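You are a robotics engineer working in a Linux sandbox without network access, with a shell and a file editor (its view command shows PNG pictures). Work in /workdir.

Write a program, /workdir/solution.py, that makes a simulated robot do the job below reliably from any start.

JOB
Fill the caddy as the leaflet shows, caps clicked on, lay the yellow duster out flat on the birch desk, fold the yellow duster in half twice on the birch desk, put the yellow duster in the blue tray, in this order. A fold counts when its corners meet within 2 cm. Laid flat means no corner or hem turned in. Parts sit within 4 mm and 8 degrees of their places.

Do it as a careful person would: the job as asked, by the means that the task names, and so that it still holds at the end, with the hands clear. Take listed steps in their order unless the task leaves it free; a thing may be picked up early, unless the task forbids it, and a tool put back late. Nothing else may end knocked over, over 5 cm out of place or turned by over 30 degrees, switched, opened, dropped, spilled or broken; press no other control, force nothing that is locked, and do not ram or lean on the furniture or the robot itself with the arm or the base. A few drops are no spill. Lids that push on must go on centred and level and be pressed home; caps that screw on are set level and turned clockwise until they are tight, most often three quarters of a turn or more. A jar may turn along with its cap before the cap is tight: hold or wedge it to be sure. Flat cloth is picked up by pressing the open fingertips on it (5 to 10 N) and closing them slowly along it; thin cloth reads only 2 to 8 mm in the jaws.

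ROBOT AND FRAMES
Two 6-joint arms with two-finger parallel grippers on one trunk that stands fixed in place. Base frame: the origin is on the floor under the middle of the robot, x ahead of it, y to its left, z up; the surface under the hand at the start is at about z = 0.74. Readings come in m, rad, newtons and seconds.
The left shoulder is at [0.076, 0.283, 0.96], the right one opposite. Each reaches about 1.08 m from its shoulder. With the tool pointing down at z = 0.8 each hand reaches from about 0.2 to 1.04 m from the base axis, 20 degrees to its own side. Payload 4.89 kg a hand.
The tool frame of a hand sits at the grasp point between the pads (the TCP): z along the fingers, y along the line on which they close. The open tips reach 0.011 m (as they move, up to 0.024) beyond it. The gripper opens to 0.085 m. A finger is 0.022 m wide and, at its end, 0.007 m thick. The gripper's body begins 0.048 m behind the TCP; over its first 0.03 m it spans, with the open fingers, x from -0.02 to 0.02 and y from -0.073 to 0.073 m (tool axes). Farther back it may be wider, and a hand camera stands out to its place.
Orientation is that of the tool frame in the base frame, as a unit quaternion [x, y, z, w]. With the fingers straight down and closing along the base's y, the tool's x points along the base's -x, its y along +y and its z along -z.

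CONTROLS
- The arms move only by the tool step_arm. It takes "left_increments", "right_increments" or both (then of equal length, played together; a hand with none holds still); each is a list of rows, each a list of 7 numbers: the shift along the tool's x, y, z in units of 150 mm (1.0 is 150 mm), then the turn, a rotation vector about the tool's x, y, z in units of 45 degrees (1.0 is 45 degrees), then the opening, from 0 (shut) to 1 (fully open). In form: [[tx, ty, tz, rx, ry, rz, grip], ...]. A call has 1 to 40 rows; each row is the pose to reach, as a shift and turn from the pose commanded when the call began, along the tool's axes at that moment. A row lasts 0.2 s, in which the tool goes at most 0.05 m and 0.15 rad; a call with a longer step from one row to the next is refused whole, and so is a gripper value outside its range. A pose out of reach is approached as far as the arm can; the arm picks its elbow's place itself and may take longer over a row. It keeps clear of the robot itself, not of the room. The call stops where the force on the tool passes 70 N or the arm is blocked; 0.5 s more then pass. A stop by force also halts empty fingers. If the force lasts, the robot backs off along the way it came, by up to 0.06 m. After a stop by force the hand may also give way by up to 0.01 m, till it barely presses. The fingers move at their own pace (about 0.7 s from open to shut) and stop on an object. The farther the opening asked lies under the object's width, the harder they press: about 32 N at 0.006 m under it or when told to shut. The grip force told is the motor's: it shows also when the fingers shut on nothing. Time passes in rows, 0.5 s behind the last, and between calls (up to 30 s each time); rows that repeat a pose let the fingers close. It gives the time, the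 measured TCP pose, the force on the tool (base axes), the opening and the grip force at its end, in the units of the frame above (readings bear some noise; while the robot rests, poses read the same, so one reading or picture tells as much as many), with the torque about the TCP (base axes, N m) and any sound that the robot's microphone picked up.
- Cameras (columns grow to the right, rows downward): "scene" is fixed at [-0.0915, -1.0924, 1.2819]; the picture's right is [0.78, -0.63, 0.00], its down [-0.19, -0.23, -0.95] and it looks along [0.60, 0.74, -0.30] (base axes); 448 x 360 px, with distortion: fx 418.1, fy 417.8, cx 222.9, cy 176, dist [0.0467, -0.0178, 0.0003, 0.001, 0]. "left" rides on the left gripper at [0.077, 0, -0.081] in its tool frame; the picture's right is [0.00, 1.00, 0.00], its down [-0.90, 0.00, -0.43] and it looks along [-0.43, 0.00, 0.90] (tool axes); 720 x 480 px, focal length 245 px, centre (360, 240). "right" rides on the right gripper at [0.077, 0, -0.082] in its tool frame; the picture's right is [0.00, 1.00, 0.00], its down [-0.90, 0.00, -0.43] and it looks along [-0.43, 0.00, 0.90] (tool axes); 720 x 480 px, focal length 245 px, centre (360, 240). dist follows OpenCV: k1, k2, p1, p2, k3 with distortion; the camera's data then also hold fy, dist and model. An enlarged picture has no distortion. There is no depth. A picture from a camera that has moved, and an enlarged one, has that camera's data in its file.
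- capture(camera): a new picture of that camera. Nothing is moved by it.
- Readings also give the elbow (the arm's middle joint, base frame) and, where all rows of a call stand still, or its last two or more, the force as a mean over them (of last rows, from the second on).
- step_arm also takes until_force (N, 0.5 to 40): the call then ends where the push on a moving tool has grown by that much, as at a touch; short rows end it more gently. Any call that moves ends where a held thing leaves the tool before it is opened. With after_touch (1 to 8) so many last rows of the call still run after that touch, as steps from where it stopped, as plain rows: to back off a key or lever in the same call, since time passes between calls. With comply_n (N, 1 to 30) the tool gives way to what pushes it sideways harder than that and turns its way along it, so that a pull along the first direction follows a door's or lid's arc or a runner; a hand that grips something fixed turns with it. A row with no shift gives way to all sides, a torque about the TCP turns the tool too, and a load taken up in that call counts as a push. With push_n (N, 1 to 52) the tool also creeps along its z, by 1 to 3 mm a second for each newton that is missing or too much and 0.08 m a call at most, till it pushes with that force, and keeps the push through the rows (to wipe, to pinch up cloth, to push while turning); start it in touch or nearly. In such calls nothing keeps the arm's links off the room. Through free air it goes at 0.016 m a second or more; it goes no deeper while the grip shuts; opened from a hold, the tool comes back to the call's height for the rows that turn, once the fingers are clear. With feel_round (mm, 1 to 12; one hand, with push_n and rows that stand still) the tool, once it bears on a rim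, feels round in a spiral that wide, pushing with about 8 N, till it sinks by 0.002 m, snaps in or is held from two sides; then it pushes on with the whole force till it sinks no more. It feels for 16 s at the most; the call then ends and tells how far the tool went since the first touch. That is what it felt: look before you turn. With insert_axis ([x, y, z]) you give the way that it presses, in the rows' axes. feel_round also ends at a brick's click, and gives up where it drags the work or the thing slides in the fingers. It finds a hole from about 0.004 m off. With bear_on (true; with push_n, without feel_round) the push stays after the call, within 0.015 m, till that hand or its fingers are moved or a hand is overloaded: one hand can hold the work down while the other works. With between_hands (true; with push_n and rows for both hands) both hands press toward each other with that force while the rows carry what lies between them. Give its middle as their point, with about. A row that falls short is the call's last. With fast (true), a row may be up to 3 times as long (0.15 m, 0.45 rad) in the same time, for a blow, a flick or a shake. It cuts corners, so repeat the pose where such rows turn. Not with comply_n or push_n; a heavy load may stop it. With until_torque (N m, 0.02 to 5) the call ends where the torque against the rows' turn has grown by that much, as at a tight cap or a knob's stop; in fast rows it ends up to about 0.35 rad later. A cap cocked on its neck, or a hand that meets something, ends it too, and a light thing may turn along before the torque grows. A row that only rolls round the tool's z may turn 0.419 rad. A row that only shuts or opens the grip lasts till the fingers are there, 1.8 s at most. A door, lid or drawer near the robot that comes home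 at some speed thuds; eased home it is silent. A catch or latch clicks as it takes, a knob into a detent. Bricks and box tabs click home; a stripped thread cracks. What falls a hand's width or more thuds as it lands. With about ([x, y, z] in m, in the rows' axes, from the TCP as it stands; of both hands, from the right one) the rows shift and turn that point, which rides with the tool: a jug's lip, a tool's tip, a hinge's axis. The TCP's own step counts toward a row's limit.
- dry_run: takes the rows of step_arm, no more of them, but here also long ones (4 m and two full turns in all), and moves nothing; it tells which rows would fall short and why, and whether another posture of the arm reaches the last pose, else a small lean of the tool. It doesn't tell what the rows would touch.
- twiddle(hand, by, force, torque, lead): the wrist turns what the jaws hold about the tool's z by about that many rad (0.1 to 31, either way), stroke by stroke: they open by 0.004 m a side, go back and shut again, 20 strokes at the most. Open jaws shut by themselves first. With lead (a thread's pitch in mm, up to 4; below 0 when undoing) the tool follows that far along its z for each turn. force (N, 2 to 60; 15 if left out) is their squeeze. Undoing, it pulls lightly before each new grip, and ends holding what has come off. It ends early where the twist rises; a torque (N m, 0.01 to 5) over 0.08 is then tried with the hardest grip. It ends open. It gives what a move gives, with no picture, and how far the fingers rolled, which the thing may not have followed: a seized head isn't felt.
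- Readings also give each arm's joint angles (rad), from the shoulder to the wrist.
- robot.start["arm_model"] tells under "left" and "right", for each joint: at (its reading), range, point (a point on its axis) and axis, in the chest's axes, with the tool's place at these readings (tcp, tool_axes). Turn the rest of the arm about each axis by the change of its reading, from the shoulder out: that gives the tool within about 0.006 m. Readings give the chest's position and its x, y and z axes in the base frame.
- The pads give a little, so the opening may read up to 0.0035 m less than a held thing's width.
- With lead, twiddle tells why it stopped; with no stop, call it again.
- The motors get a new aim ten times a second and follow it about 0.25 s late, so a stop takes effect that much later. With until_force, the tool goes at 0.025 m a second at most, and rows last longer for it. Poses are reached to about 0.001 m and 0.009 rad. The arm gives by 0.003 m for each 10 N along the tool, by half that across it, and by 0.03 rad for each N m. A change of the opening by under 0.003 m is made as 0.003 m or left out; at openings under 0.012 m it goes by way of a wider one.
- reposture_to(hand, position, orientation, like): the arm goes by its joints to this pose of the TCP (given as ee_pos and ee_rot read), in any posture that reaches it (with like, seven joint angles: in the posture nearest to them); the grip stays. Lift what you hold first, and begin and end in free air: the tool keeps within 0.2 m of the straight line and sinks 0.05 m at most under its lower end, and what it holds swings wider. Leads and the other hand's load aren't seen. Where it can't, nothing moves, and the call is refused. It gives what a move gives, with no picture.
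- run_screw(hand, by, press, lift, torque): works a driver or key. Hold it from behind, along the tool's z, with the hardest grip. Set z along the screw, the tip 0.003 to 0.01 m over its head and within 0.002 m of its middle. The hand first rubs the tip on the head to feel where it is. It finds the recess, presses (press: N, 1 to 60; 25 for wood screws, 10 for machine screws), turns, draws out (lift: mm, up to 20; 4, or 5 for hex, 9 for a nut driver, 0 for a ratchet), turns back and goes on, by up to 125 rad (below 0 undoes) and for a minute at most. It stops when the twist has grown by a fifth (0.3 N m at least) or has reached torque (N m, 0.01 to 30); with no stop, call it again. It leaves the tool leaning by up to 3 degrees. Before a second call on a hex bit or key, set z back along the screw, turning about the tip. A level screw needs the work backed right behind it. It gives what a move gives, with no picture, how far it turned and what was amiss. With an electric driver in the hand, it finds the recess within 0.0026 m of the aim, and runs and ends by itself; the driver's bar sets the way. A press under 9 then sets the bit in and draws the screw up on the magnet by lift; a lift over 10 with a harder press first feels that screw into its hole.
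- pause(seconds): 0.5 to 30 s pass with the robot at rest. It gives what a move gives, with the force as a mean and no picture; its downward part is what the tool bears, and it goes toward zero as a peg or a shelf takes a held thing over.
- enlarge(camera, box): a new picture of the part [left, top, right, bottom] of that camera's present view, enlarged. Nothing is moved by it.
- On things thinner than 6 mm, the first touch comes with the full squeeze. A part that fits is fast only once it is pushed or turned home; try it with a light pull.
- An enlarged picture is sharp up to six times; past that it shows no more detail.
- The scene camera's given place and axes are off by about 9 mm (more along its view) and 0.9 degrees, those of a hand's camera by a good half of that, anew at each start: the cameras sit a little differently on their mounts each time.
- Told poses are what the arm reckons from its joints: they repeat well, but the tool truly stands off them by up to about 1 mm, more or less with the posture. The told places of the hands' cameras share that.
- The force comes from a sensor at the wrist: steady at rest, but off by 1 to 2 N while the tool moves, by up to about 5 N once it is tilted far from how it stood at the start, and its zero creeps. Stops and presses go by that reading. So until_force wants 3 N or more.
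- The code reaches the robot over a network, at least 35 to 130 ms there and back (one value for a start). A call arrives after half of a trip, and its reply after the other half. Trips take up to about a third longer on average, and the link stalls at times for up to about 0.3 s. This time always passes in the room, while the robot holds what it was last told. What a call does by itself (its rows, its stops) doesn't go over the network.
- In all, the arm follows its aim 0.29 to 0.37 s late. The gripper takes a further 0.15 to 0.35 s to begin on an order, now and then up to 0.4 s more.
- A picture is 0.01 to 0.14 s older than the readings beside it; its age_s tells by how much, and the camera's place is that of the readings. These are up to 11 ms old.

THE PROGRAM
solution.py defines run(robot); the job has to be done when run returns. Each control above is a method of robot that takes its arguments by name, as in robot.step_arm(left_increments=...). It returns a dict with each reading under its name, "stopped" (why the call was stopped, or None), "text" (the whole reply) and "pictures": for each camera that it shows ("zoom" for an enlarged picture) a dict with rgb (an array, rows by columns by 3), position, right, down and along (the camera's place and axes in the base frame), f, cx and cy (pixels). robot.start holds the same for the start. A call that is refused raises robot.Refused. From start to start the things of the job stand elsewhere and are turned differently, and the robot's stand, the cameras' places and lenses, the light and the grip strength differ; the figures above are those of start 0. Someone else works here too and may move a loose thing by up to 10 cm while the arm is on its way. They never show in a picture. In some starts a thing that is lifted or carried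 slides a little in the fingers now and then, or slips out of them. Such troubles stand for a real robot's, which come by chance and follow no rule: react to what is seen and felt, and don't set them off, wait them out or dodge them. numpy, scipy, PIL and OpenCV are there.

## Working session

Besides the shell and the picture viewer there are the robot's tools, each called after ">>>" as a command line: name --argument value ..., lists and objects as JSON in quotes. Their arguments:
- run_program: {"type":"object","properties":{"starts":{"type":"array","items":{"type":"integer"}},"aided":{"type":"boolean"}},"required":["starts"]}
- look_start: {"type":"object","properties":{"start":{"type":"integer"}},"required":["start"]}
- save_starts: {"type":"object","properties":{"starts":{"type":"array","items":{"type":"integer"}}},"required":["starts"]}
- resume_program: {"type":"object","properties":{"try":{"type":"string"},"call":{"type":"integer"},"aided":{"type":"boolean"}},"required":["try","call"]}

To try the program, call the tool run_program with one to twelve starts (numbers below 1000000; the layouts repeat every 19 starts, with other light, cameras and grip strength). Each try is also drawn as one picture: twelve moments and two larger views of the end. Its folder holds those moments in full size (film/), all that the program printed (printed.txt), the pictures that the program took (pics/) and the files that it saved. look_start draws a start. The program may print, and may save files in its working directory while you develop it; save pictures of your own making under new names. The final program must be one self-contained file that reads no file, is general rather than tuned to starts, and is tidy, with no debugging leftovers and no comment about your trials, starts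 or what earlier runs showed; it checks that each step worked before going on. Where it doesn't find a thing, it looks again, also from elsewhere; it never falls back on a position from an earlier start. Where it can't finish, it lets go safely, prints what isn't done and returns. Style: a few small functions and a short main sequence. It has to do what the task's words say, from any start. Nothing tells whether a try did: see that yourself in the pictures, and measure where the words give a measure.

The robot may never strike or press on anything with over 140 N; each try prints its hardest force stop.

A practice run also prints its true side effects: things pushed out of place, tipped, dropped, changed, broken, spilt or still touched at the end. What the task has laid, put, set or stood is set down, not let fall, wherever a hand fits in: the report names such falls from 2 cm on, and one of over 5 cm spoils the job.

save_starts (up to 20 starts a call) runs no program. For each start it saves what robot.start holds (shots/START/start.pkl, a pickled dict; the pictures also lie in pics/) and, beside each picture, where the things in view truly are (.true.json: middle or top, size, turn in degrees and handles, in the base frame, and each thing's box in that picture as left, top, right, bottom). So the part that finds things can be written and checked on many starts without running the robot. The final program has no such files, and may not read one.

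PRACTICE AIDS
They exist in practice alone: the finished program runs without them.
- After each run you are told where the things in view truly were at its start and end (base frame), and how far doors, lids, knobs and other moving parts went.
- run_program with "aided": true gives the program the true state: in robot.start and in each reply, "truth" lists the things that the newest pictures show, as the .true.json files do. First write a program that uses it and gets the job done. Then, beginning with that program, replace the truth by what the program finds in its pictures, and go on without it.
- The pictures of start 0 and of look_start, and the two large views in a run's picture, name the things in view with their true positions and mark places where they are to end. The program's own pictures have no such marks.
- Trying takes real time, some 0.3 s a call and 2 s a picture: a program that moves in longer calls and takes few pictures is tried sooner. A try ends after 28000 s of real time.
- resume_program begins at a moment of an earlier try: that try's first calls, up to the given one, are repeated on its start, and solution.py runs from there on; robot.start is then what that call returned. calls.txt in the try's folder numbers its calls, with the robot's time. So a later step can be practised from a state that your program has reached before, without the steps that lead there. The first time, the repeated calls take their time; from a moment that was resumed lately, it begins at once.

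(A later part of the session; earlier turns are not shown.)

```bash
cd /workdir && cat src/g_cloth.py src/h_fold.py
```

```text
# ---------------------------------------------------------------- the duster

SIDE = 0.35
PINCH = 0.05
PATIENCE = 1100
TOUCH = DESK + 0.026
CELL = 0.005
GRID = np.stack(np.meshgrid(np.arange(0.37, 0.95, CELL), np.arange(-0.5, 0.7, CELL), [DESK], indexing="ij"), -1)[:, :, 0]


@dataclass
class Tip:
    """A point of the duster's outline that juts out, the outline both ways from it, and how much it looks like a corner."""
    place: np.ndarray
    inward: np.ndarray
    angle: float
    ways: tuple
    corner: float

    @property
    def inset(self):
        """How far in it is pinched: a pinch too near a corner leaves it creased."""
        return 0.042 if self.corner > 0.5 else 0.052


@dataclass
class Grip:
    place: np.ndarray
    inward: np.ndarray


class Lane:
    """The clear strip of desk on which the duster is worked, and what stands beside it."""

    def __init__(self, things):
        self.things, self.blocked = things, np.zeros(GRID.shape[:2], bool)
        self.middle, self.edge, self.room = np.array([0.63, 0.06, DESK]), 0.42, None

    def update(self, view):
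        hidden = ndimage.binary_dilation(view.shows("yellow", GRID) > 0, iterations=3)
        self.blocked = ndimage.binary_opening(np.where(hidden, self.blocked, view.shows("birch", GRID) == 0), np.ones((5, 5)))
        self.room = ndimage.distance_transform_edt(~self.blocked) * CELL
        xs, ys = GRID[:, 0, X], GRID[0, :, Y]
        across = ndimage.distance_transform_edt(~self.blocked[(xs > 0.48) & (xs < 0.82)].any(0))
        best = np.argmax(across * (abs(ys - 0.06) < 0.13))
        self.edge = desk_edge(view, ys[best])
        self.middle = np.array([max(self.edge + 0.205, 0.62), ys[best], DESK])
        log('lane', r3(self.middle), across[best] * CELL, round(self.edge, 4))  # dev

    def distance(self, points):
        """Whatever is neither bare desk nor duster counts as 3 cm high."""
        cells = (points[:, :2] - GRID[0, 0, :2]).T / CELL
        return np.hypot(ndimage.map_coordinates(self.room, cells, order=1), np.maximum(points[:, Z] - DESK - 0.03, 0))

    def admits(self, hand, hand_pose):
        return reaches(hand, lifted(hand_pose, 0.84)) and clearance(hand_pose, [self, *self.things]) > 0.005


def desk_edge(view, y):
    """The x at which the picture, beside the duster, turns most sharply from the floor to the lighter desk."""
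    xs = np.arange(0.37, 0.48, 0.0005)
    points = np.stack(np.meshgrid(xs, y + np.linspace(-0.3, 0.3, 90), [DESK], indexing="ij"), -1)[:, :, 0]
    light = view.colours_at(points.reshape(-1, 3))[:, 0].reshape(len(xs), -1)
    bare = view.shows("yellow", points).max(0) < 1
    return xs[(ndimage.gaussian_filter1d(light, 3, axis=0, order=1) @ bare).argmax()]


def outline_of(view, colour, z):
    """The outline of the largest patch of this colour, anticlockwise, with a point every 2 mm."""
    mask = cv2.morphologyEx(view.mask(colour).astype(np.uint8), cv2.MORPH_CLOSE, np.ones((5, 5)))
    contours = cv2.findContours(mask, cv2.RETR_EXTERNAL, cv2.CHAIN_APPROX_NONE)[0]
    if not contours:
        return None
    points = view.on_plane(max(contours, key=cv2.contourArea)[:, 0] + 0.5, z)
    points = ndimage.gaussian_filter1d(points, 1.0, axis=0, mode="wrap")[::1 if area(points) > 0 else -1]
    closed = np.vstack([points, points[:1]])
    along = np.r_[0, np.cumsum(norm(np.diff(closed, axis=0)))]
    return np.transpose([np.interp(np.arange(0, along[-1], 0.002), along, column) for column in closed.T])


def area(outline):
    return cv2.contourArea(outline[:, :2].astype(np.float32), True)


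def straight_run(points):
    """How far the points go on nearly straight from the first: the index of the last of them."""
    for count in range(6, len(points) // 2):
        chord = points[count] - points[0]
        if abs(np.cross(unit(chord), points[:count] - points[0])[:, 2]).max() > 0.003 + 0.03 * norm(chord):
            break
    return int(((points[:count] - points[0]) @ unit(points[count * 2 // 3] - points[0])).argmax())


def tips_of(outline):
    ahead, behind = (unit(np.roll(outline, k, 0) - outline) for k in (-14, 14))
    angles = np.arctan2(np.cross(ahead, behind)[:, 2], (ahead * behind).sum(1)) % (2 * np.pi)
    tips = []
    for k in np.flatnonzero((angles == ndimage.minimum_filter1d(angles, 21, mode="wrap")) & (angles < 2.6)):
        ways = np.roll(outline, -k, 0), np.roll(outline, -k - 1, 0)[::-1]
        edges = [way[:straight_run(way) + 1] for way in ways]
        first, second = (unit(edge[min(len(edge) - 1, 25)] - edge[min(len(edge) - 2, 3)]) for edge in edges)
        angle = np.arccos(first @ second)
        corner = np.exp(-((angle - np.pi / 2) / 0.2) ** 2) * min(1, min(map(len, edges)) / 30)
        tips.append(Tip(outline[k], unit(ahead[k] + behind[k]), angle, ways, corner))
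    return tips


def pairs_of(tips):
    """Pairs of grips with their worth: the two ends of a hem, a corner and a point along its edge, a corner and any tip."""
    for tip in tips:
        first = Grip(tip.place + tip.inset * tip.inward, tip.inward)
        for way, sense in zip(tip.ways, (1, -1)):
            edge = way[:straight_run(way) + 1]
            end = min(tips, key=lambda other: norm(other.place - edge[-1]))
            if norm(end.place - edge[-1]) < 0.025:
                edge = edge[:norm(edge - end.place).argmin() + 1]
            length = norm(edge[-1] - edge[0])
            if not 0.2 < length < 0.375:
                edge = way[:np.argmax(norm(way - tip.place) > 0.24) + 1]
            along = unit(edge[-1] - edge[max(0, len(edge) - 30)])
            across = sense * np.cross(UP, along)
            if 0.31 < length < 0.375 and end.angle < 2.0:
                inward = unit(unit(across - along) + end.inward)
                yield 2 * tip.corner + end.corner + (0.5 if length > 0.335 else -0.4), "hem", first, Grip(edge[-1] + end.inset * inward, inward)
            if len(edge) > 1:
                turned_in = np.clip(min(SIDE - length, length - 0.215), 0, None) * (end.corner > 0.5)
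                second = Grip(edge[-1] - (0.025 + turned_in) * along + 0.04 * across, across)
                yield (2 * tip.corner + length, "part", first, second) if 0.2 < length < 0.375 else (1.5 * tip.corner - 0.4 + length, "side", first, second)
        for other in tips:
            if 0.2 < norm(other.place - tip.place) < 0.42:
                diagonal = unit(other.place - tip.place) @ tip.inward > 0.985
                yield 1.5 * tip.corner - 0.35 - 0.5 * diagonal, "any", first, Grip(other.place + other.inset * other.inward, other.inward)


def line_of(poses):
    """The middle of the line between the two hands, its angle from the y axis and its length."""
    between = (poses["left"] - poses["right"])[:2]
    return (poses["left"] + poses["right"])[:3] / 2, wrap(heading(between) - np.pi / 2), norm(between)


def swung(poses, middle, z, slant=0.0, width=None, lean=0.0):
    """The two hands moved as one, so that the line between them has this middle, height and slant."""
    _, old_slant, old_width = line_of(poses)
    half = (width or old_width) / 2 * towards(slant + np.pi / 2)
    return {hand: pose(np.r_[middle[:2], z] + SIDES[hand] * half, p[YAW] + slant - old_slant, p[GAP], (0, -lean))
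            for hand, p in poses.items()}


def apart(poses):
    """The gap between the two hands and their cameras, seen from above."""
    left, right = ([p[:3], p[:3] + 0.065 * attitude(p).apply([1, 0, 0])] for p in poses.values())
    return min(norm((a - b)[:2]) for a in left for b in right) - 0.125


def under_forearm(hand, place, other):
    """Whether a hand at `other` would stand in the way of the arm that reaches to `place`."""
    forward, offset = unit((place - (0.06, 0.42 * SIDES[hand], 0)) * (1, 1, 0)), other - place
    return offset @ forward < 0.08 and -SIDES[hand] * np.cross(forward, offset)[2] < 0.11 + 0.05 * (offset @ forward < -0.05)


def by_hand(*grips):
    return dict(zip(SIDES, sorted(grips, key=lambda grip: -grip.place[Y])))


def poses_at(grip, gap=PINCH):
    """The hand's poses over a grip at which the fingers close along its direction."""
    yaws = (heading(grip.inward) + np.pi / 2) % np.pi + np.pi * np.arange(-2, 2)
    return [pose((*grip.place[:2], TOUCH + 0.003), yaw, gap) for yaw in sorted(yaws, key=abs)]


def hands_for(lane, grips, way):
    """Poses of the two hands at their grips from which they can go the way; None if there are none."""
    places = [grip.place for grip in grips.values()]
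    if under_forearm("left", *places) or under_forearm("right", *places[::-1]):
        return None
    choices = [[p for p in poses_at(grips[hand]) if lane.admits(hand, p)] for hand in SIDES]
    options = [dict(zip(SIDES, pair)) for pair in product(*choices)]
    for poses in sorted(options, key=lambda poses: -min(apart(poses), 0.06)):
        if apart(poses) > 0 and all(lane.admits(hand, step[hand]) for step in way(poses) for hand in SIDES):
            return poses


def together(arms, steps, **options):
    return arms.move(**{hand: [step[hand] for step in steps] for hand in steps[0]}, **options)


def touch_down(arms, poses):
    """Set the fingertips on the cloth. False where something else is in the way."""
    floor = {hand: but(p, z=DESK + fingertip(p[GAP])) for hand, p in poses.items()}
    if not together(arms, [{hand: but(p, z=z) for hand, p in poses.items()} for z in (max(0.8, min(arms.aim[h][Z] for h in poses)), 0.795)]):
        return False
    together(arms, [floor], step=0.005, until_force=7)
    return all(arms.aim[hand][Z] < floor[hand][Z] + 0.024 for hand in poses)


def work_fingers(arms, shifts, gap, push):
    """Open or close the fingers slowly while their tips press on the cloth, each hand shifting by its shift."""
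    start = {hand: arms.aim[hand] for hand in shifts}
    steps = []
    for part in (0, 0, *np.linspace(0, 1, 1 + round(max(abs(p[GAP] - gap) for p in start.values()) / 0.005)), 1):
        gaps = {hand: p[GAP] + (gap - p[GAP]) * part for hand, p in start.items()}
        steps.append({h: but(p, shifts[h] * part + UP * (fingertip(gaps[h]) - fingertip(p[GAP])), gap=gaps[h]) for h, p in start.items()})
    together(arms, steps, push_n=push)


def pinch(arms, poses, inwards, tries=3, push=8):
    """Pinch up a pleat; a hand with an inward direction keeps its inner finger still. True if all hands hold."""
    together(arms, [{hand: but(p, z=0.89) for hand, p in poses.items()}])
    for attempt in range(tries):
        if not touch_down(arms, poses):
            return False
        work_fingers(arms, {hand: inwards[hand] * p[GAP] / 2 for hand, p in poses.items()}, 0.0, push)
        together(arms, [{hand: but(arms.aim[hand], 0.006 * UP) for hand in poses}])
        log('PINCH', attempt, [(h[0], arms.now[h + '_opening'], arms.now[h + '_grasp_force']) for h in poses])  # dev
        poses = {h: but(p, 0.004 * inwards[h], gap=p[GAP] + 0.01) for h, p in poses.items() if arms.now[h + "_opening"] < 0.0017}
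        if not poses:
            return True
    return False


def let_go(arms):
    """Open the hands and lift them off the desk."""
    for attempt in range(3):
        low = {hand: but(p, gap=max(PINCH, p[GAP])) for hand, p in arms.aim.items() if p[Z] < 0.88 or p[GAP] < 0.01}
        if not low or together(arms, [low, {hand: lifted(p, 0.89) for hand, p in low.items()}]):
            return


def look_down(arms, middle):
    let_go(arms)
    together(arms, [{"left": pose((middle[X] - 0.02, middle[Y], 1.14)), "right": pose((0.5, middle[Y] - 0.4, 1.0), gap=PINCH)}])
    return arms.look([144, 0, 576, 288])


def shove(arms, start, start_yaw, end, end_yaw, aside=0.0):
    """Press open fingertips on the cloth, the left hand's or with `aside` both hands', and shove and turn it over the desk."""
    def hands_at(part, heights):
        place, yaw = (1 - part) * start[:2] + part * end[:2], (1 - part) * start_yaw + part * end_yaw
        return {hand: pose(np.r_[place, z] + SIDES[hand] * aside * towards(yaw + np.pi / 2), yaw) for hand, z in heights.items()}

    above = hands_at(0, dict.fromkeys(SIDES if aside else ["left"], 0.89))
    if together(arms, [above]) and touch_down(arms, above):
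        heights = {hand: arms.aim[hand][Z] for hand in above}
        together(arms, [hands_at(part, heights) for part in (0, 0, 0.25, 0.5, 0.75, 1, 1)], step=0.015, push_n=8)


def turn_across(arms, lane, outline, first, second):
    """Shove the duster to the lane's middle and turn it till the grips lie side by side. Gives the turn."""
    angle = -wrap(2 * heading(first.place - second.place) - np.pi) / 2
    contour = outline[:, :2].astype(np.float32)
    moments = cv2.moments(contour)
    middle = np.array([moments["m10"], moments["m01"]]) / moments["m00"]
    wide = all(cv2.pointPolygonTest(contour, middle + out * towards((np.pi - angle) / 2)[:2], False) > 0 for out in (-0.15, 0.15))
    log('  turn', round(angle, 2), wide)  # dev
    shove(arms, middle, -angle / 2, lane.middle, angle / 2 if wide else 0.7 * angle, 0.1 * wide)
    return Rotation.from_rotvec(UP * angle)


def trail_out(arms, lane, outline):
    """Lift the duster by one point and trail it over the desk, so that its lowest corner comes to lie alone."""
    grips = [Grip(tip.place + 0.05 * tip.inward, tip.inward) for tip in RANDOM.permutation(tips_of(outline))]
    options = [(hand, grip, p) for grip in grips for hand in SIDES for p in poses_at(grip) if lane.admits(hand, p)]
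    grip = Grip(0.7 * outline.mean(0) + 0.3 * RANDOM.choice(outline), towards(RANDOM.uniform(0, np.pi)))
    options += [(hand, grip, p) for hand in SIDES for p in poses_at(grip) if reaches(hand, p) and clearance(p, lane.things) > 0.005]
    if not options:
        raise Trouble("the duster lies where no hand can take it")
    hand, grip, start = options[0]
    log('  pair 0 trail', hand, r3(grip.place[:2]))  # dev
    if hand == "right":
        arms.move(left=[pose((0.5, 0.5, 1.1))])
    drawn = towards(0.8 * SIDES[hand])
    if held := pinch(arms, {hand: start}, {hand: grip.inward}):
        top, end, lean = lane.middle - 0.19 * drawn, lane.middle + 0.19 * drawn, 0.6 * np.cross(drawn * (1, -1, 0), UP)
        way = (top, 1.2, lean), (top, 1.2, lean), (top, 1.14, lean), (end - 0.06 * drawn, 0.81, (0, 0)), (end, TOUCH + 0.012, (0, 0))
        arms.move(**{hand: [but(arms.aim[hand], z=0.92)] + [pose((*place[:2], z), 0.0, 0.0, lean) for place, z, lean in way]})
    return drawn if held else None


def spread(arms, lane, first, second, slack):
    """Lift the duster by a corner and a second grip, let it hang free and draw it out with the held hem leading.

    Gives the way it was drawn, or None where the hands can't take it so.
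    """
    grips = by_hand(first, second)
    normal = np.cross(grips["left"].place - grips["right"].place, UP)
    homeward = not slack and (first.inward + second.inward) @ normal > 0
    drawn, lean = towards(np.pi * homeward), 0.75 * homeward

    def way(poses):
        width = min(line_of(poses)[2], 0.32)
< truncated lines 292-294 >
...0.024), (0.125, TOUCH + 0.002))]

    if not (poses := hands_for(lane, grips, way)):
        return None
    if not pinch(arms, poses, {hand: grip.inward for hand, grip in grips.items()}):
        return 0 * drawn
    held, top = dict(arms.aim), line_of(way(poses)[0])[0]
    middle, slant, width = line_of(held)
    width = min(width, 0.32)
    together(arms, [swung(held, middle, 0.82, slant, width)] + [
        swung(held, middle + (top - middle) * part, 0.84 + 0.29 * min(1, 1.4 * part), slant * (1 - part), width, lean * part)
        for part in (0.25, 0.5, 0.75, 1, 1, 1)])
    if slack and width < 0.31:
        together(arms, [swung(held, top, 1.13, 0, min(0.32, width + 0.1))], step=0.004, until_force=3)
        held = swung(held, top, 1.13, 0, line_of(arms.aim)[2] - 0.006)
    log('HANG', homeward, round(width, 3), round(line_of(held)[2], 3), [(arms.now[h + '_opening'], arms.now[h + '_grasp_force']) for h in SIDES])  # dev
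    together(arms, way(held)[1:-1])
    together(arms, way(held)[-1:], step=0.004, until_force=8)
    work_fingers(arms, {hand: 0.012 * drawn - 0.034 * towards(heading(grip.inward) - slant) for hand, grip in grips.items()}, 0.06, 5)
    return drawn


def corners_of(outline):
    """Where the sides of a four-sided outline cross: at the near right, far right, far left and near left."""
    rough = cv2.boxPoints(cv2.minAreaRect(outline[:, :2].astype(np.float32)))
    marks = np.sort([norm(outline[:, :2] - corner).argmin() for corner in rough])
    lines = []
    for start, end in zip(marks, np.r_[marks[1:], marks[0] + len(outline)]):
        side = outline[np.linspace(start, end, 41)[3:-3].astype(int) % len(outline), :2]
        normal = np.linalg.svd(side - side.mean(0))[2][1]
        lines.append(np.r_[normal, -normal @ side.mean(0)])
    crossings = np.cross(np.roll(lines, 1, 0), lines)
    corners = np.c_[crossings[:, :2] / (crossings[:, 2:] + 1e-9), np.full(4, DESK)]
    return np.roll(corners, -corners.sum(1).argmin(), 0)


def is_sheet(outline, length, width, slack):
    """Whether the outline is that of a rectangle, so long and so wide, with its corners out."""
    corners, size = corners_of(outline), 1.011 * np.array([length, width] * 2)
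    sides, missing = norm(np.roll(corners, -1, 0) - corners), norm((outline[:, None] - corners)[..., :2]).min(0)
    log('sheet', r3(sides, 4), r3(missing), round(area(outline) / length / width, 3), r3(corners[:, :2]))  # dev
    return abs(sides - size).max() < slack and missing.max() < slack + 0.0025 and abs(area(outline) - size[0] * size[1]) < 1.2 * slack * size.max()


def axis_of(corners):
    return unit(corners[1] - corners[0] + corners[2] - corners[3])


def see_cloth(arms, lane):
    for shift in ((0, 0, 0), (-0.1, 0.2, 0), (-0.1, -0.2, 0)):
        view = look_down(arms, lane.middle + shift)
        lane.update(view)
        outline = outline_of(view, "yellow", DESK + 0.003)
        d = true('yellow duster'); SEEN[0] += 1; snap(view, f'look{SEEN[0]}'); log('LOOK', SEEN[0], 'call', CALLS[0], 't', arms.now['t'], d and (d['lies_open'], d['top_z'], d['own_corners']))  # dev
        if outline is not None:
            pickle.dump((outline, d, np.clip(view.rgb, 0, 255).astype(np.uint8), view.eye, view.axes, view.f, view.centre), open(f'o{SEEN[0]}.pkl', 'wb'))  # dev
            return outline
    raise Trouble("the duster wasn't found")


def open_out(arms, lane, outline, drawn, stale, may_turn=True):
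    """One step toward a flat duster, by the most promising grips; the staler the work, the freer the choice."""
    tips, missed = tips_of(outline), []
    log('  tips', stale, [(r3(t.place[:2]), round(np.degrees(t.angle)), round(t.corner, 2)) for t in tips])  # dev
    if drawn is None or not tips:
        return trail_out(arms, lane, outline)
    min(tips, key=lambda tip: tip.place @ drawn).corner += 0.4 * norm(drawn)
    for worth, kind, first, second in sorted(pairs_of(tips), key=lambda pair: (0.3 + 0.3 * stale) * RANDOM.random() - pair[0]):
        if worth < max([0.3] + [better - 0.5 for better, *_ in missed[:1]]):
            break
        if (result := spread(arms, lane, first, second, kind in ("side", "any"))) is not None:
            log('  pair', round(worth, 2), kind, r3(first.place[:2]), r3(second.place[:2]))  # dev
            return result
        if may_turn and worth > 1.5:
            missed.append((worth, first, second))
    if not missed:
        return trail_out(arms, lane, outline)
    turn = turn_across(arms, lane, outline, *missed[0][1:])
    log('  pair', round(missed[0][0], 2), 'rot', r3(missed[0][1].place[:2]), r3(missed[0][2].place[:2]))  # dev
    return open_out(arms, lane, see_cloth(arms, lane), turn.apply(drawn), stale, False)


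def lay_flat(arms, lane):
    """Open the duster out till it lies flat and square in the lane. Gives its corners."""
    drawn, widest, stale, slack = None, 0.0, 0, 0.009
    while True:
        outline = see_cloth(arms, lane)
        corners, share = corners_of(outline), area(outline) / SIDE ** 2
        if is_sheet(outline, SIDE, SIDE, slack) and norm(corners.mean(0) - lane.middle) < 0.08 and abs(heading(axis_of(corners))) < 0.2:
            return corners
        if arms.now["t"] > PATIENCE:
            raise Trouble("the duster couldn't be laid flat")
        if share > 0.9:
            drawn, slack = np.zeros(3), min(slack + 0.002, 0.019)
        widest, stale = (share, 0) if share > 1.1 * widest else (widest, stale + 1)
        if stale > (3 if widest < 0.75 else 6):
            drawn, widest, stale = None, 0.0, 0
        drawn = open_out(arms, lane, outline, drawn, stale * (0.3 if share > 0.9 else 1))
# ---------------------------------------------------------------- folding and stowing

HALF = SIDE / 2
DEPTH = 0.026
BEARING = 1.38


class Rumpled(Exception):
    """The duster has lost its shape and has to be laid out again."""


def see_sheet(arms, lane, length, width, slack=0.028):
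    """The corners of the folded duster, if it has this size."""
    outline = see_cloth(arms, lane)
    gaps(f'{length} {width}')  # dev
    if not is_sheet(outline, length, width, slack):
        raise Rumpled
    return corners_of(outline)


def sides_of(corners):
    """For each hand the near and the far end of the sheet's side."""
    return {"left": corners[[3, 2]], "right": corners[[0, 1]]}


def turn_right(arms, corners, end):
    """Turn the folded duster by a quarter turn, and a little more for its lag."""
    shove(arms, corners.mean(0), heading(axis_of(corners)), end, -np.pi / 2 - 0.06)


def tips_at(place, yaw, gap, lean, finger=0.0):
    """The pose at which the fingertips' middle is at the place, or with `finger` the tip of the lower finger."""
    hand_pose = backed(pose(place, yaw, gap, lean), fingertip(gap))
    across = attitude(hand_pose).apply([0, 1, 0])
    return but(hand_pose, finger * np.sign(across[Z]) * across * gap / 2)


def pointing(hand, tip, bearing, lean, gap=0.0, roll=0.0):
    """A hand leaning toward the bearing (mirrored for the left one), its lower fingertip at `tip`, rolled about its fingers."""
    side = -SIDES[hand]
    return tips_at(tip, side * (bearing - np.pi / 2 - roll), gap, lean * np.cross(towards(side * bearing), UP), 1.0)


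def at_edge(arms, lane, length, width, work):
    """Shove the duster till its near end juts over the desk's edge, for the work that takes it by that end."""
    lengths, overhang = length, 0.021 if length == SIDE else 0.025
    for attempt in range(7):
        corners = see_sheet(arms, lane, length, width, 0.05)
        sides, goal = corners[[1, 2]] - corners[[0, 3]], np.array([lane.edge - overhang, lane.middle[Y] - 0.01, DESK])
        if attempt == 0:
            lengths = np.clip(norm(sides) - 0.002, length - 0.015, length + 0.004)[:, None]
        corners[[0, 3]] = near = corners[[1, 2]] - lengths * unit(sides)
        slant = heading(near[1] - near[0]) - np.pi / 2 if width == SIDE else heading(axis_of(corners))
        log('EDGE', r3(near[:, X] - goal[X]), r3(near[:, Y].mean() - goal[Y]), round(heading(axis_of(corners)), 3), round(slant, 3))  # dev
        if abs(near[:, X] - goal[X]).max() > 0.004 + 0.002 * attempt or abs(near[:, Y].mean() - goal[Y]) > 0.025:
            shove(arms, near.mean(0) + 0.06 * towards(slant), slant, goal + (0.06, 0, 0), -0.25 * slant * (width < length), 0.11 * (width == SIDE))
        elif work(arms, lane, corners):
            return
    raise Rumpled


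def take_overhang(arms, tips):
    """Come from the side and take the corners that jut over the desk's edge by their faces. True if all hands hold."""
    def at(aside, height, gap=0.07):
        return {hand: pointing(hand, tip + (0, SIDES[hand] * aside, height), BEARING, 1.05, gap) for hand, tip in tips.items()}

    if together(arms, [at(0.06, 0.12), at(0.06, 0.04)]) and together(arms, [at(0.06, -0.033), at(0, -0.033), at(0, 0)], step=0.005, until_force=7):
        state(arms, 'under')  # dev
        together(arms, [at(0, 0, gap) for gap in (0.05, 0.035, 0.025, 0.018, 0.012, 0.006, 0, 0)])
        state(arms, 'gripped')  # dev
        if all(0.0007 < arms.now[hand + "_opening"] < 0.014 for hand in tips):
            return True
    opened = {hand: but(arms.aim[hand], gap=0.05) for hand in tips}
    together(arms, [opened, {hand: but(p, (-0.012, SIDES[hand] * 0.06, 0)) for hand, p in opened.items()}], step=0.015)
    return False


def overhanging(lane, hand, near, far):
    """Where a fingertip goes to take the end of this side."""
    along = unit(far - near)
    inside = far - SIDES[hand] * DEPTH * np.cross(UP, along)
    return inside + along * (lane.edge - 0.014 - inside[X]) / along[X] - 0.001 * UP


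def fold_way(hand, tip, near, far, last_lean, gap=0.0):
    """The poses that carry a fingertip from the near end of a side to over the far end, the hand rolling with the cloth."""
    along = unit(far - near)
    half = (far + near - 2 * tip) @ along / 2
    return [pointing(hand, tip + half * (travel * along + height * UP), BEARING + 0.13 * travel, np.interp(travel, (0.5, 1.5), (1.05, last_lean)), gap, roll)
            for travel, height, roll in VARIANT[0][int(WIDE_SHEET[0])]]


def fold_over(arms, lane, corners):
    """Take the overhanging end by its corners and lay it on the far end."""
    tips, ways, opened = {}, {}, {}
    WIDE_SHEET[0] = norm(corners[0] - corners[3]) > 0.25
    for hand, (near, far) in sides_of(corners).items():
        tips[hand] = overhanging(lane, hand, near, far)
        for lean in np.arange(1.05, 0.3, -0.1):
            ways[hand], last = fold_way(hand, tips[hand], near, far, lean), fold_way(hand, tips[hand], near, far, lean, 0.02)[-1]
            opened[hand] = [last, last, but(backed(last, 0.025), (0.005, SIDES[hand] * 0.02, 0))]
            if min(clearance(p, [lane, *lane.things]) for p in ways[hand][2:] + opened[hand]) > 0.008:
                break
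        log('LEAN', hand, round(lean, 2))  # dev
    if not take_overhang(arms, tips):
        return False
    arms.move(**ways, step=0.025)
    state(arms, 'laid')  # dev
    arms.move(**opened, step=0.01)
    return True


def see_tray(arms):
    """The tray's middle and turn, and the view that shows it."""
    for x, y in ((0.62, 0.0), (0.52, -0.1), (0.68, 0.05)):
        let_go(arms)
        together(arms, [{"left": pose((x, y, 1.14)), "right": pose((0.3, -0.65, 1.05), gap=PINCH)}])
        view = arms.look([0, 0, 450, 300])
        if (outline := outline_of(view, "blue", DESK + 0.02)) is not None:
            middle, size, angle = cv2.minAreaRect(outline[:, :2].astype(np.float32))
            SEEN[0] += 1; snap(view, f'look{SEEN[0]}'); log('TRAY', r3(middle), r3(size), round(angle, 1))  # dev
            if abs(np.subtract(size, 0.255)).max() < 0.025:
                return np.r_[middle, DESK], np.radians(angle), view
    raise Trouble("the tray wasn't found")


def trailing(tip, bearing, lean, skew=BEARING - np.pi / 4, gap=0.0):
    """The right hand's pose at which the held packet's diagonal leaves the fingertips with this bearing and lean."""
    turn = attitude(pointing("right", tip, bearing, lean)) * Rotation.from_rotvec((0, skew, 0))
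    return backed(pose_of(tip, turn, gap), fingertip(gap))


def way_into(tray, diagonal):
    """The poses that draw the hanging packet down along a diagonal of the tray."""
    along = towards(diagonal)
    end = tray - 0.08 * along + 0.016 * np.cross(UP, along)
    way = (0.27, 0.29, -0.1, 0.6), (0.25, 0.235, -0.1, 0.6), (0.17, 0.15, 0.1, 0.6), (0.06, 0.07, 0.4, 0.6), (0.0, 0.022, 0.5, 0.5)
    return [trailing(end + back * along + height * UP, diagonal, lean, skew) for back, height, lean, skew in way]


def stow(arms, lane, corners):
    """Take the folded duster by its four corners, which lie at the near right, and draw it down into the tray."""
    tray, turn, _ = see_tray(arms)
    diagonals = sorted(wrap(turn + np.pi / 4 + np.pi / 2 * np.arange(4) - 1.4) + 1.4, key=lambda diagonal: abs(diagonal - 1.4))
    diagonal = max(diagonals, key=lambda diagonal: all(reaches("right", p) for p in way_into(tray, diagonal)))
    arms.move(left=[pose((0.5, 0.5, 1.1))])
    tip = overhanging(lane, "right", *sides_of(corners)["right"]) + (0, 0.004, 0)
    if not take_overhang(arms, {"right": tip}):
        return False
    way = way_into(tray, diagonal)
    arms.move(right=[trailing(tip + shift, BEARING - skew, lean, skew) for shift, lean, skew in
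                     (((0, 0, 0.03), 1.05, 0), ((0.03, 0.03, 0.12), 0.7, 0.3), ((0.09, 0.09, 0.26), 0.0, 0.6))] + way[:1] + way[:-1], step=0.025)
    arms.move(right=way[-1:], step=0.01, until_force=8)
    opened = but(arms.aim["right"], gap=0.024)
    arms.move(right=[opened, opened, but(backed(opened, 0.05), -0.015 * towards(diagonal))], step=0.012)
    return True


def check_tray(arms):
    """The duster has to lie folded and wholly inside the tray."""
    tray, turn, view = see_tray(arms)
    outline = outline_of(view, "yellow", DESK + 0.01)
    gaps('tray')  # dev
    if outline is None or not is_sheet(outline, HALF, HALF, 0.025):
        raise Rumpled
    log('INSIDE', abs((outline - tray) @ np.transpose([towards(turn), towards(turn + np.pi / 2)])).max())  # dev
    if abs((outline - tray) @ np.transpose([towards(turn), towards(turn + np.pi / 2)])).max() > 0.125:
        raise Rumpled


def put_duster_away(arms, lane):
    for attempt in range(6):
        try:
            lay_flat(arms, lane)
            at_edge(arms, lane, SIDE, SIDE, fold_over)
            turn_right(arms, see_sheet(arms, lane, HALF, SIDE), lane.middle)
            at_edge(arms, lane, SIDE, HALF, fold_over)
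            turn_right(arms, see_sheet(arms, lane, HALF, HALF), lane.middle - (0.07, 0, 0))
            at_edge(arms, lane, HALF, HALF, stow)
            return check_tray(arms)
        except Rumpled:
            print("The duster doesn't lie as it should; it is laid out again.")
            log('RUMPLED')  # dev
    raise Trouble("the duster couldn't be folded and put in the tray")
```

```bash
cd /workdir && for s in 0 1 2 4 6 7 8 11 12 14 16 18; do echo "== $s"; grep -E "^(LEAN|STATE (gripped|laid)|GAPS|EDGE|TROUBLE|Traceback|  turn)" runs/038_start$s/log.txt | cut -c1-170; done; python3 tools/acts.py 038 | tail -30
```

```text
== 0
  turn 0.81 False
  turn -1.46 True
  turn 1.33 True
GAPS 0.35 0.35 [351, 353, 352, 349, 498, 495] 0.99 0.749 [[0.457, -0.018, 0.741], [0.808, -0.028, 0.749], [0.819, 0.325, 0.743], [0.467, 0.331, 0.745]]
EDGE [0.079, 0.091] 0.031 -0.029 -0.034
GAPS 0.35 0.35 [348, 351, 354, 347, 495, 494] 0.98 0.752 [[0.383, -0.048, 0.729], [0.731, -0.045, 0.752], [0.73, 0.306, 0.743], [0.376, 0.299, 0.736]]
EDGE [0.001, 0.001] 0.001 0.008 -0.001
LEAN left 0.55
LEAN right 0.95
STATE gripped [[378, -47, 13], [731, -45, 12], [730, 306, 3], [375, 293, 10]] 499 [(0.0019, 31.7), (0.0016, 32.0)]
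STATE laid [[705, -41, 57], [729, -44, 12], [733, 305, 2], [710, 286, 62]] 351 [(0.0016, 31.6), (0.0016, 31.7)]
GAPS 0.175 0.35 [7, 351, 10, 345, 351, 345] 0.5 0.755 [[0.722, -0.045, 0.75], [0.729, -0.045, 0.753], [0.733, 0.306, 0.742], [0.725, 0.3, 0.743]]
GAPS 0.35 0.175 [9, 347, 10, 342, 349, 340] 0.5 0.755 [[0.452, 0.048, 0.749], [0.454, 0.04, 0.753], [0.801, 0.052, 0.742], [0.794, 0.06, 0.744]]
EDGE [0.073, 0.066] 0.006 0.025 0.025
GAPS 0.35 0.175 [8, 355, 10, 346, 353, 348] 0.51 0.754 [[0.38, 0.043, 0.738], [0.378, 0.035, 0.74], [0.733, 0.039, 0.743], [0.726, 0.047, 0.744]]
EDGE [0.006, 0.002] 0.001 0.005 0.005
GAPS 0.35 0.175 [9, 354, 10, 344, 351, 347] 0.51 0.754 [[0.379, 0.043, 0.733], [0.376, 0.034, 0.735], [0.73, 0.039, 0.743], [0.723, 0.047, 0.744]]
EDGE [0.003, -0.002] -0.0 0.008 0.008
LEAN left 1.05
LEAN right 1.05
STATE gripped [[376, 45, 15], [376, 45, 13], [730, 39, 3], [723, 47, 4]] 354 [(0.01, 31.3), (0.0032, 31.5)]
STATE laid [[706, 46, 55], [710, 49, 58], [730, 39, 3], [723, 47, 4]] 59 [(0.0029, 7.9), (0.0024, 31.6)]
GAPS 0.175 0.175 [3, 6, 9, 7, 3, 7] 0.26 0.768 [[0.728, 0.04, 0.744], [0.725, 0.039, 0.745], [0.73, 0.039, 0.741], [0.724, 0.046, 0.743]]
GAPS 0.175 0.175 [2, 6, 10, 7, 4, 7] 0.26 0.767 [[0.464, 0.052, 0.744], [0.463, 0.054, 0.745], [0.463, 0.049, 0.741], [0.47, 0.056, 0.743]]
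EDGE [0.087, 0.095] 0.016 -0.067 -0.067
GAPS 0.175 0.175 [2, 8, 9, 7, 6, 8] 0.26 0.767 [[0.38, 0.036, 0.741], [0.378, 0.038, 0.741], [0.381, 0.033, 0.735], [0.386, 0.04, 0.74]]
EDGE [0.004, -0.002] 0.0 -0.001 -0.001
STATE gripped [[382, 35, 22], [379, 36, 23], [381, 35, 20], [388, 40, 18]] 11 [(0.0852, 0.0), (0.0043, 31.5)]
GAPS tray [5, 11, 12, 4, 8, 7] 0.26 0.771 [[0.674, -0.298, 0.748], [0.669, -0.3, 0.75], [0.678, -0.305, 0.745], [0.672, -0.294, 0.747]]
== 1
TROUBLE the duster couldn't be laid flat
== 2
TROUBLE the duster couldn't be laid flat
== 4
  turn -1.46 True
  turn -1.54 True
GAPS 0.35 0.35 [341, 344, 356, 345, 501, 478] 0.98 0.751 [[0.462, 0.246, 0.747], [0.466, -0.095, 0.741], [0.81, -0.115, 0.741], [0.807, 0.241, 0.745]]
EDGE [0.083, 0.081] -0.003 -0.033 0.005
GAPS 0.35 0.35 [333, 338, 356, 348, 500, 472] 0.97 0.748 [[0.383, 0.247, 0.731], [0.392, -0.086, 0.728], [0.729, -0.114, 0.741], [0.731, 0.242, 0.746]]
EDGE [0.003, 0.005] 0.004 -0.036 -0.008
LEAN left 0.85
LEAN right 0.95
STATE gripped [[381, 241, 14], [390, -86, 5], [729, -114, 1], [731, 242, 6]] 497 [(0.0016, 34.7), (0.0016, 32.8)]
STATE laid [[713, 231, 60], [707, -100, 49], [729, -114, 1], [731, 242, 6]] 356 [(0.0016, 35.2), (0.0016, 32.9)]
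GAPS 0.175 0.35 [344, 20, 355, 5, 352, 347] 0.51 0.753 [[0.736, 0.239, 0.744], [0.717, -0.105, 0.753], [0.732, -0.113, 0.741], [0.732, 0.242, 0.742]]
GAPS 0.35 0.175 [339, 21, 350, 6, 346, 343] 0.5 0.752 [[0.798, 0.0, 0.744], [0.459, 0.009, 0.752], [0.452, -0.008, 0.741], [0.802, 0.005, 0.742]]
EDGE [0.074, 0.064] 0.006 0.027 0.027
GAPS 0.35 0.175 [346, 24, 352, 5, 348, 350] 0.49 0.752 [[0.732, -0.013, 0.744], [0.386, 0.004, 0.748], [0.384, -0.013, 0.73], [0.736, -0.009, 0.743]]
EDGE [0.007, 0.003] -0.001 0.009 0.009
GAPS 0.35 0.175 [346, 24, 347, 5, 343, 350] 0.5 0.752 [[0.726, -0.015, 0.744], [0.38, 0.005, 0.741], [0.383, -0.012, 0.723], [0.73, -0.011, 0.743]]
EDGE [0.002, -0.001] 0.004 0.002 0.002
LEAN left 1.05
LEAN right 1.05
STATE gripped [[726, -16, 4], [384, 5, 8], [376, -9, 15], [730, -11, 3]] 354 [(0.0032, 34.4), (0.0028, 34.6)]
STATE laid [[726, -16, 4], [705, 6, 48], [713, -6, 62], [730, -11, 2]] 63 [(0.0024, 34.6), (0.0024, 34.6)]
GAPS 0.175 0.175 [12, 14, 13, 5, 11, 8] 0.26 0.758 [[0.726, -0.016, 0.744], [0.727, -0.004, 0.745], [0.725, -0.014, 0.755], [0.73, -0.012, 0.743]]
GAPS 0.175 0.175 [12, 14, 14, 6, 11, 9] 0.26 0.758 [[0.457, 0.005, 0.744], [0.469, 0.004, 0.745], [0.459, 0.008, 0.755], [0.461, 0.001, 0.742]]
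EDGE [0.086, 0.093] 0.02 -0.047 -0.047
GAPS 0.175 0.175 [13, 13, 14, 5, 13, 10] 0.25 0.758 [[0.374, -0.012, 0.731], [0.385, -0.014, 0.738], [0.373, -0.012, 0.744], [0.377, -0.016, 0.731]]
EDGE [-0.0, -0.0] 0.002 -0.003 -0.003
STATE gripped [[371, -11, 15], [381, -16, 18], [374, -12, 19], [374, -11, 13]] 12 [(0.0852, 0.1), (0.0064, 9.2)]
GAPS tray [12, 12, 13, 3, 11, 11] 0.26 0.761 [[0.67, -0.381, 0.749], [0.672, -0.369, 0.749], [0.665, -0.375, 0.757], [0.672, -0.38, 0.747]]
== 6
TROUBLE the duster couldn't be laid flat
== 7
  turn -0.44 False
  turn 1.54 True
  turn -1.56 True
GAPS 0.35 0.35 [334, 346, 349, 337, 473, 492] 0.98 0.755 [[0.831, -0.103, 0.741], [0.497, -0.116, 0.741], [0.495, 0.23, 0.742], [0.844, 0.234, 0.741]]
EDGE [0.069, 0.064] -0.001 0.001 0.014
GAPS 0.35 0.35 [348, 344, 349, 348, 492, 490] 0.97 0.748 [[0.782, -0.116, 0.741], [0.434, -0.113, 0.73], [0.433, 0.231, 0.737], [0.782, 0.232, 0.741]]
EDGE [0.007, 0.001] -0.0 -0.008 0.017
GAPS 0.35 0.35 [345, 344, 349, 350, 492, 489] 0.98 0.748 [[0.777, -0.119, 0.741], [0.432, -0.112, 0.723], [0.432, 0.232, 0.735], [0.781, 0.231, 0.741]]
EDGE [0.002, -0.001] 0.001 -0.016 0.01
LEAN left 0.95
LEAN right 0.95
STATE gripped [[776, -118, 1], [426, -110, 13], [432, 230, 10], [774, 232, 1]] 489 [(0.0017, 23.2), (0.0017, 28.9)]
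STATE laid [[776, -117, 1], [758, -114, 60], [753, 224, 56], [774, 232, 1]] 351 [(0.0017, 23.4), (0.0017, 28.4)]
GAPS 0.175 0.35 [9, 349, 10, 349, 348, 350] 0.51 0.755 [[0.778, -0.116, 0.741], [0.771, -0.117, 0.748], [0.768, 0.232, 0.749], [0.774, 0.233, 0.741]]
GAPS 0.35 0.175 [10, 345, 10, 344, 343, 346] 0.5 0.755 [[0.488, -0.018, 0.741], [0.486, -0.01, 0.748], [0.831, -0.013, 0.749], [0.832, -0.019, 0.741]]
EDGE [0.057, 0.052] 0.01 -0.006 -0.006
GAPS 0.35 0.175 [17, 350, 10, 342, 340, 352] 0.5 0.755 [[0.442, -0.027, 0.727], [0.432, -0.02, 0.74], [0.782, -0.017, 0.749], [0.784, -0.024, 0.741]]
EDGE [0.007, 0.001] -0.001 0.014 0.014
GAPS 0.35 0.175 [17, 350, 10, 340, 338, 352] 0.5 0.754 [[0.44, -0.026, 0.725], [0.428, -0.019, 0.736], [0.778, -0.018, 0.749], [0.78, -0.025, 0.741]]
EDGE [0.002, -0.002] -0.0 0.008 0.008
LEAN left 1.05
LEAN right 1.05
STATE gripped [[429, -23, 15], [427, -17, 13], [777, -17, 9], [779, -23, 1]] 352 [(0.0029, 28.9), (0.0032, 29.4)]
STATE laid [[762, -19, 61], [761, -15, 56], [776, -17, 9], [778, -23, 1]] 62 [(0.0029, 29.0), (0.0023, 28.9)]
GAPS 0.175 0.175 [14, 4, 7, 16, 18, 6] 0.26 0.767 [[0.771, -0.029, 0.755], [0.777, -0.02, 0.746], [0.777, -0.017, 0.743], [0.779, -0.024, 0.742]]
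GAPS 0.175 0.175 [14, 3, 7, 14, 16, 4] 0.26 0.766 [[0.494, -0.007, 0.754], [0.503, -0.013, 0.745], [0.506, -0.013, 0.744], [0.499, -0.015, 0.743]]
EDGE [0.069, 0.08] 0.014 -0.039 -0.039
GAPS 0.175 0.175 [13, 3, 9, 13, 16, 7] 0.26 0.766 [[0.421, -0.02, 0.746], [0.432, -0.025, 0.741], [0.435, -0.025, 0.74], [0.427, -0.026, 0.736]]
EDGE [0.0, 0.001] 0.002 -0.002 -0.002
STATE gripped [[422, -22, 21], [433, -26, 20], [436, -25, 18], [429, -23, 17]] 15 [(0.0853, 0.0), (0.0049, 29.2)]
GAPS tray [15, 5, 9, 18, 18, 9] 0.26 0.772 [[0.743, -0.408, 0.762], [0.753, -0.401, 0.753], [0.753, -0.4, 0.748], [0.753, -0.409, 0.747]]
== 8
  turn 1.03 False
TROUBLE the duster couldn't be laid flat
== 11
  turn 0.86 False
TROUBLE the duster couldn't be laid flat
== 12
  turn 1.53 False
GAPS 0.35 0.35 [344, 349, 353, 351, 499, 489] 0.97 0.75 [[0.451, -0.068, 0.744], [0.463, 0.276, 0.741], [0.813, 0.276, 0.741], [0.802, -0.077, 0.741]]
EDGE [0.076, 0.086] 0.035 -0.01 -0.029
GAPS 0.35 0.35 [342, 352, 348, 353, 497, 488] 0.97 0.749 [[0.377, -0.101, 0.739], [0.379, 0.241, 0.734], [0.731, 0.249, 0.741], [0.73, -0.099, 0.741]]
EDGE [0.001, 0.003] 0.002 0.018 -0.005
LEAN left 0.65
LEAN right 0.95
GAPS 0.35 0.35 [342, 352, 348, 353, 497, 488] 0.97 0.749 [[0.377, -0.101, 0.739], [0.379, 0.241, 0.734], [0.731, 0.249, 0.741], [0.73, -0.099, 0.741]]
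EDGE [0.001, 0.003] -0.003 0.018 -0.004
LEAN left 0.65
LEAN right 0.95
STATE gripped [[381, -101, 16], [380, 241, 14], [731, 249, 1], [730, -99, 1]] 495 [(0.0016, 24.0), (0.002, 22.8)]
STATE laid [[708, -96, 58], [714, 241, 65], [737, 249, 1], [727, -98, 2]] 351 [(0.0016, 23.7), (0.002, 23.4)]
GAPS 0.175 0.35 [351, 8, 347, 2, 348, 350] 0.5 0.753 [[0.729, -0.1, 0.743], [0.733, 0.251, 0.746], [0.739, 0.248, 0.741], [0.728, -0.099, 0.741]]
GAPS 0.35 0.175 [326, 7, 324, 2, 324, 326] 0.48 0.765 [[0.477, -0.032, 0.743], [0.8, 0.014, 0.746], [0.799, 0.008, 0.741], [0.477, -0.032, 0.741]]
EDGE [0.09, 0.06] -0.005 0.105 0.105
GAPS 0.35 0.175 [349, 7, 351, 2, 350, 351] 0.5 0.751 [[0.389, -0.027, 0.741], [0.737, 0.01, 0.746], [0.738, 0.004, 0.741], [0.388, -0.027, 0.739]]
EDGE [0.027, -0.006] -0.007 0.086 0.086
GAPS 0.35 0.175 [338, 7, 340, 4, 339, 338] 0.48 0.75 [[0.384, -0.019, 0.718], [0.721, -0.002, 0.746], [0.723, -0.007, 0.741], [0.384, -0.019, 0.714]]
EDGE [0.009, -0.016] -0.006 0.036 0.036
GAPS 0.35 0.175 [338, 7, 340, 3, 339, 338] 0.48 0.751 [[0.384, -0.014, 0.718], [0.721, -0.002, 0.746], [0.723, -0.007, 0.741], [0.384, -0.015, 0.715]]
EDGE [0.01, -0.016] 0.002 0.023 0.023
GAPS 0.35 0.175 [339, 7, 341, 4, 340, 339] 0.48 0.751 [[0.383, -0.017, 0.719], [0.721, -0.002, 0.746], [0.723, -0.007, 0.741], [0.383, -0.016, 0.715]]
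EDGE [0.01, -0.016] -0.005 0.031 0.031
GAPS 0.35 0.175 [339, 7, 341, 3, 340, 339] 0.48 0.751 [[0.383, -0.015, 0.718], [0.721, -0.002, 0.746], [0.723, -0.007, 0.741], [0.383, -0.015, 0.715]]
EDGE [0.009, -0.016] 0.002 0.024 0.024
GAPS 0.35 0.175 [340, 7, 342, 3, 341, 340] 0.48 0.751 [[0.382, -0.017, 0.719], [0.721, -0.002, 0.746], [0.723, -0.007, 0.741], [0.382, -0.016, 0.716]]
EDGE [0.01, -0.016] -0.005 0.03 0.03
LEAN left 1.05
LEAN right 1.05
Traceback (most recent call last):
== 14
GAPS 0.35 0.35 [349, 348, 356, 351, 505, 487] 0.98 0.749 [[0.782, 0.283, 0.741], [0.777, -0.066, 0.741], [0.429, -0.079, 0.744], [0.431, 0.277, 0.746]]
EDGE [0.053, 0.049] 0.025 0.033 0.011
GAPS 0.35 0.35 [347, 350, 354, 352, 504, 487] 0.97 0.749 [[0.735, 0.256, 0.741], [0.729, -0.091, 0.741], [0.379, -0.101, 0.733], [0.383, 0.253, 0.737]]
EDGE [0.003, 0.002] 0.001 0.021 0.003
LEAN left 1.05
LEAN right 0.95
STATE gripped [[734, 257, 1], [729, -91, 1], [378, -97, 15], [382, 249, 11]] 502 [(0.002, 28.7), (0.002, 28.6)]
STATE laid [[738, 257, 1], [729, -91, 1], [710, -85, 59], [711, 253, 54]] 349 [(0.0017, 29.2), (0.0017, 28.7)]
GAPS 0.175 0.35 [348, 5, 350, 14, 352, 346] 0.52 0.755 [[0.738, 0.257, 0.741], [0.729, -0.091, 0.741], [0.725, -0.095, 0.741], [0.724, 0.255, 0.743]]
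GAPS 0.35 0.175 [280, 5, 283, 14, 284, 278] 0.45 0.78 [[0.805, 0.014, 0.741], [0.531, -0.046, 0.741], [0.526, -0.044, 0.741], [0.8, 0.027, 0.743]]
Traceback (most recent call last):
== 16
  turn 0.93 False
  turn -0.07 True
TROUBLE the duster couldn't be laid flat
== 18
GAPS 0.35 0.35 [350, 355, 354, 350, 499, 496] 0.98 0.751 [[0.46, -0.182, 0.741], [0.81, -0.183, 0.745], [0.813, 0.172, 0.743], [0.459, 0.168, 0.746]]
EDGE [0.085, 0.081] 0.0 0.01 0.013
GAPS 0.35 0.35 [346, 354, 354, 348, 495, 496] 0.98 0.747 [[0.381, -0.181, 0.726], [0.727, -0.188, 0.745], [0.734, 0.166, 0.743], [0.38, 0.167, 0.746]]
EDGE [0.003, -0.001] -0.0 0.0 0.01
LEAN left 0.75
LEAN right 0.95
GAPS 0.35 0.35 [346, 354, 354, 348, 495, 496] 0.98 0.747 [[0.381, -0.181, 0.726], [0.727, -0.188, 0.745], [0.734, 0.166, 0.743], [0.38, 0.167, 0.746]]
EDGE [0.003, 0.002] 0.0 -0.006 0.004
LEAN left 0.75
LEAN right 0.95
STATE gripped [[377, -179, 15], [727, -188, 5], [734, 166, 3], [383, 166, 16]] 497 [(0.0015, 41.4), (0.0015, 40.7)]
STATE laid [[713, -181, 61], [727, -187, 5], [734, 167, 2], [712, 161, 66]] 354 [(0.0015, 41.2), (0.0015, 40.5)]
GAPS 0.175 0.35 [2, 354, 2, 353, 355, 352] 0.51 0.754 [[0.73, -0.189, 0.744], [0.728, -0.188, 0.743], [0.736, 0.166, 0.741], [0.736, 0.164, 0.743]]
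GAPS 0.35 0.175 [2, 348, 2, 346, 348, 346] 0.5 0.752 [[0.457, -0.099, 0.745], [0.457, -0.097, 0.744], [0.805, -0.076, 0.741], [0.803, -0.076, 0.743]]
EDGE [0.077, 0.065] -0.004 0.054 0.054
GAPS 0.35 0.175 [2, 355, 3, 352, 355, 352] 0.51 0.749 [[0.381, -0.093, 0.739], [0.381, -0.091, 0.737], [0.736, -0.093, 0.741], [0.733, -0.093, 0.743]]
EDGE [0.007, 0.007] 0.001 -0.004 -0.004
GAPS 0.35 0.175 [2, 352, 3, 350, 353, 349] 0.5 0.749 [[0.378, -0.094, 0.732], [0.379, -0.092, 0.731], [0.731, -0.093, 0.741], [0.728, -0.093, 0.743]]
EDGE [0.002, 0.002] 0.001 -0.004 -0.004
LEAN left 1.05
LEAN right 1.05
STATE gripped [[376, -91, 19], [377, -87, 15], [731, -93, 1], [728, -93, 3]] 355 [(0.0023, 40.8), (0.0023, 41.1)]
STATE laid [[714, -94, 62], [718, -87, 63], [731, -94, 1], [729, -93, 3]] 64 [(0.0023, 40.6), (0.0023, 40.4)]
GAPS 0.175 0.175 [4, 5, 2, 7, 5, 5] 0.26 0.757 [[0.736, -0.095, 0.744], [0.733, -0.092, 0.746], [0.731, -0.094, 0.741], [0.729, -0.094, 0.743]]
GAPS 0.175 0.175 [5, 4, 2, 7, 6, 4] 0.26 0.756 [[0.461, -0.078, 0.744], [0.465, -0.075, 0.745], [0.463, -0.073, 0.741], [0.463, -0.071, 0.743]]
EDGE [0.088, 0.097] 0.021 -0.047 -0.047
GAPS 0.175 0.175 [6, 8, 3, 7, 7, 6] 0.25 0.756 [[0.376, -0.1, 0.732], [0.378, -0.096, 0.736], [0.379, -0.095, 0.728], [0.378, -0.093, 0.73]]
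EDGE [0.001, -0.001] -0.006 0.006 0.006
STATE gripped [[374, -100, 22], [376, -97, 21], [375, -94, 16], [375, -94, 17]] 9 [(0.0851, 0.0), (0.0049, 40.7)]
GAPS tray [6, 8, 4, 4, 4, 4] 0.26 0.762 [[0.739, -0.453, 0.748], [0.733, -0.452, 0.75], [0.739, -0.456, 0.745], [0.735, -0.454, 0.747]]
130
-- 0 0.35
trail corner=1                               n=  22 open 0.25->0.29 togo 9.4
trail corner=0                               n=   6 open 0.26->0.27 togo 12.3
any corners=(1, 1)                           n=  19 open 0.27->0.31 togo 8.2
side corners=(1, 1)                          n=   8 open 0.27->0.33 togo 7.8
side corners=(1, 0)                          n=   5 open 0.29->0.32 togo 12.0
-- 0.35 0.55
trail corner=1                               n=   4 open 0.40->0.33 togo nan
any corners=(1, 1)                           n=   4 open 0.37->0.35 togo 10.0
side corners=(1, 1)                          n=   7 open 0.44->0.49 togo 3.4
part corners=(1, 1)                          n=   4 open 0.41->0.75 togo 2.8
-- 0.55 0.75
part corners=(1, 1)                          n=   4 open 0.65->0.88 togo 1.3
-- 0.75 0.88/workdir/tools/acts.py:33: RuntimeWarning: Mean of empty slice
  print(f"{tag:44s} n={len(S):4d} open {np.mean([c['open'] for c in S]):.2f}->{np.mean([c['next'][0] for c in S]):.2f} togo {np.nanmean(np.minimum(g,15)):.1f}")
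```

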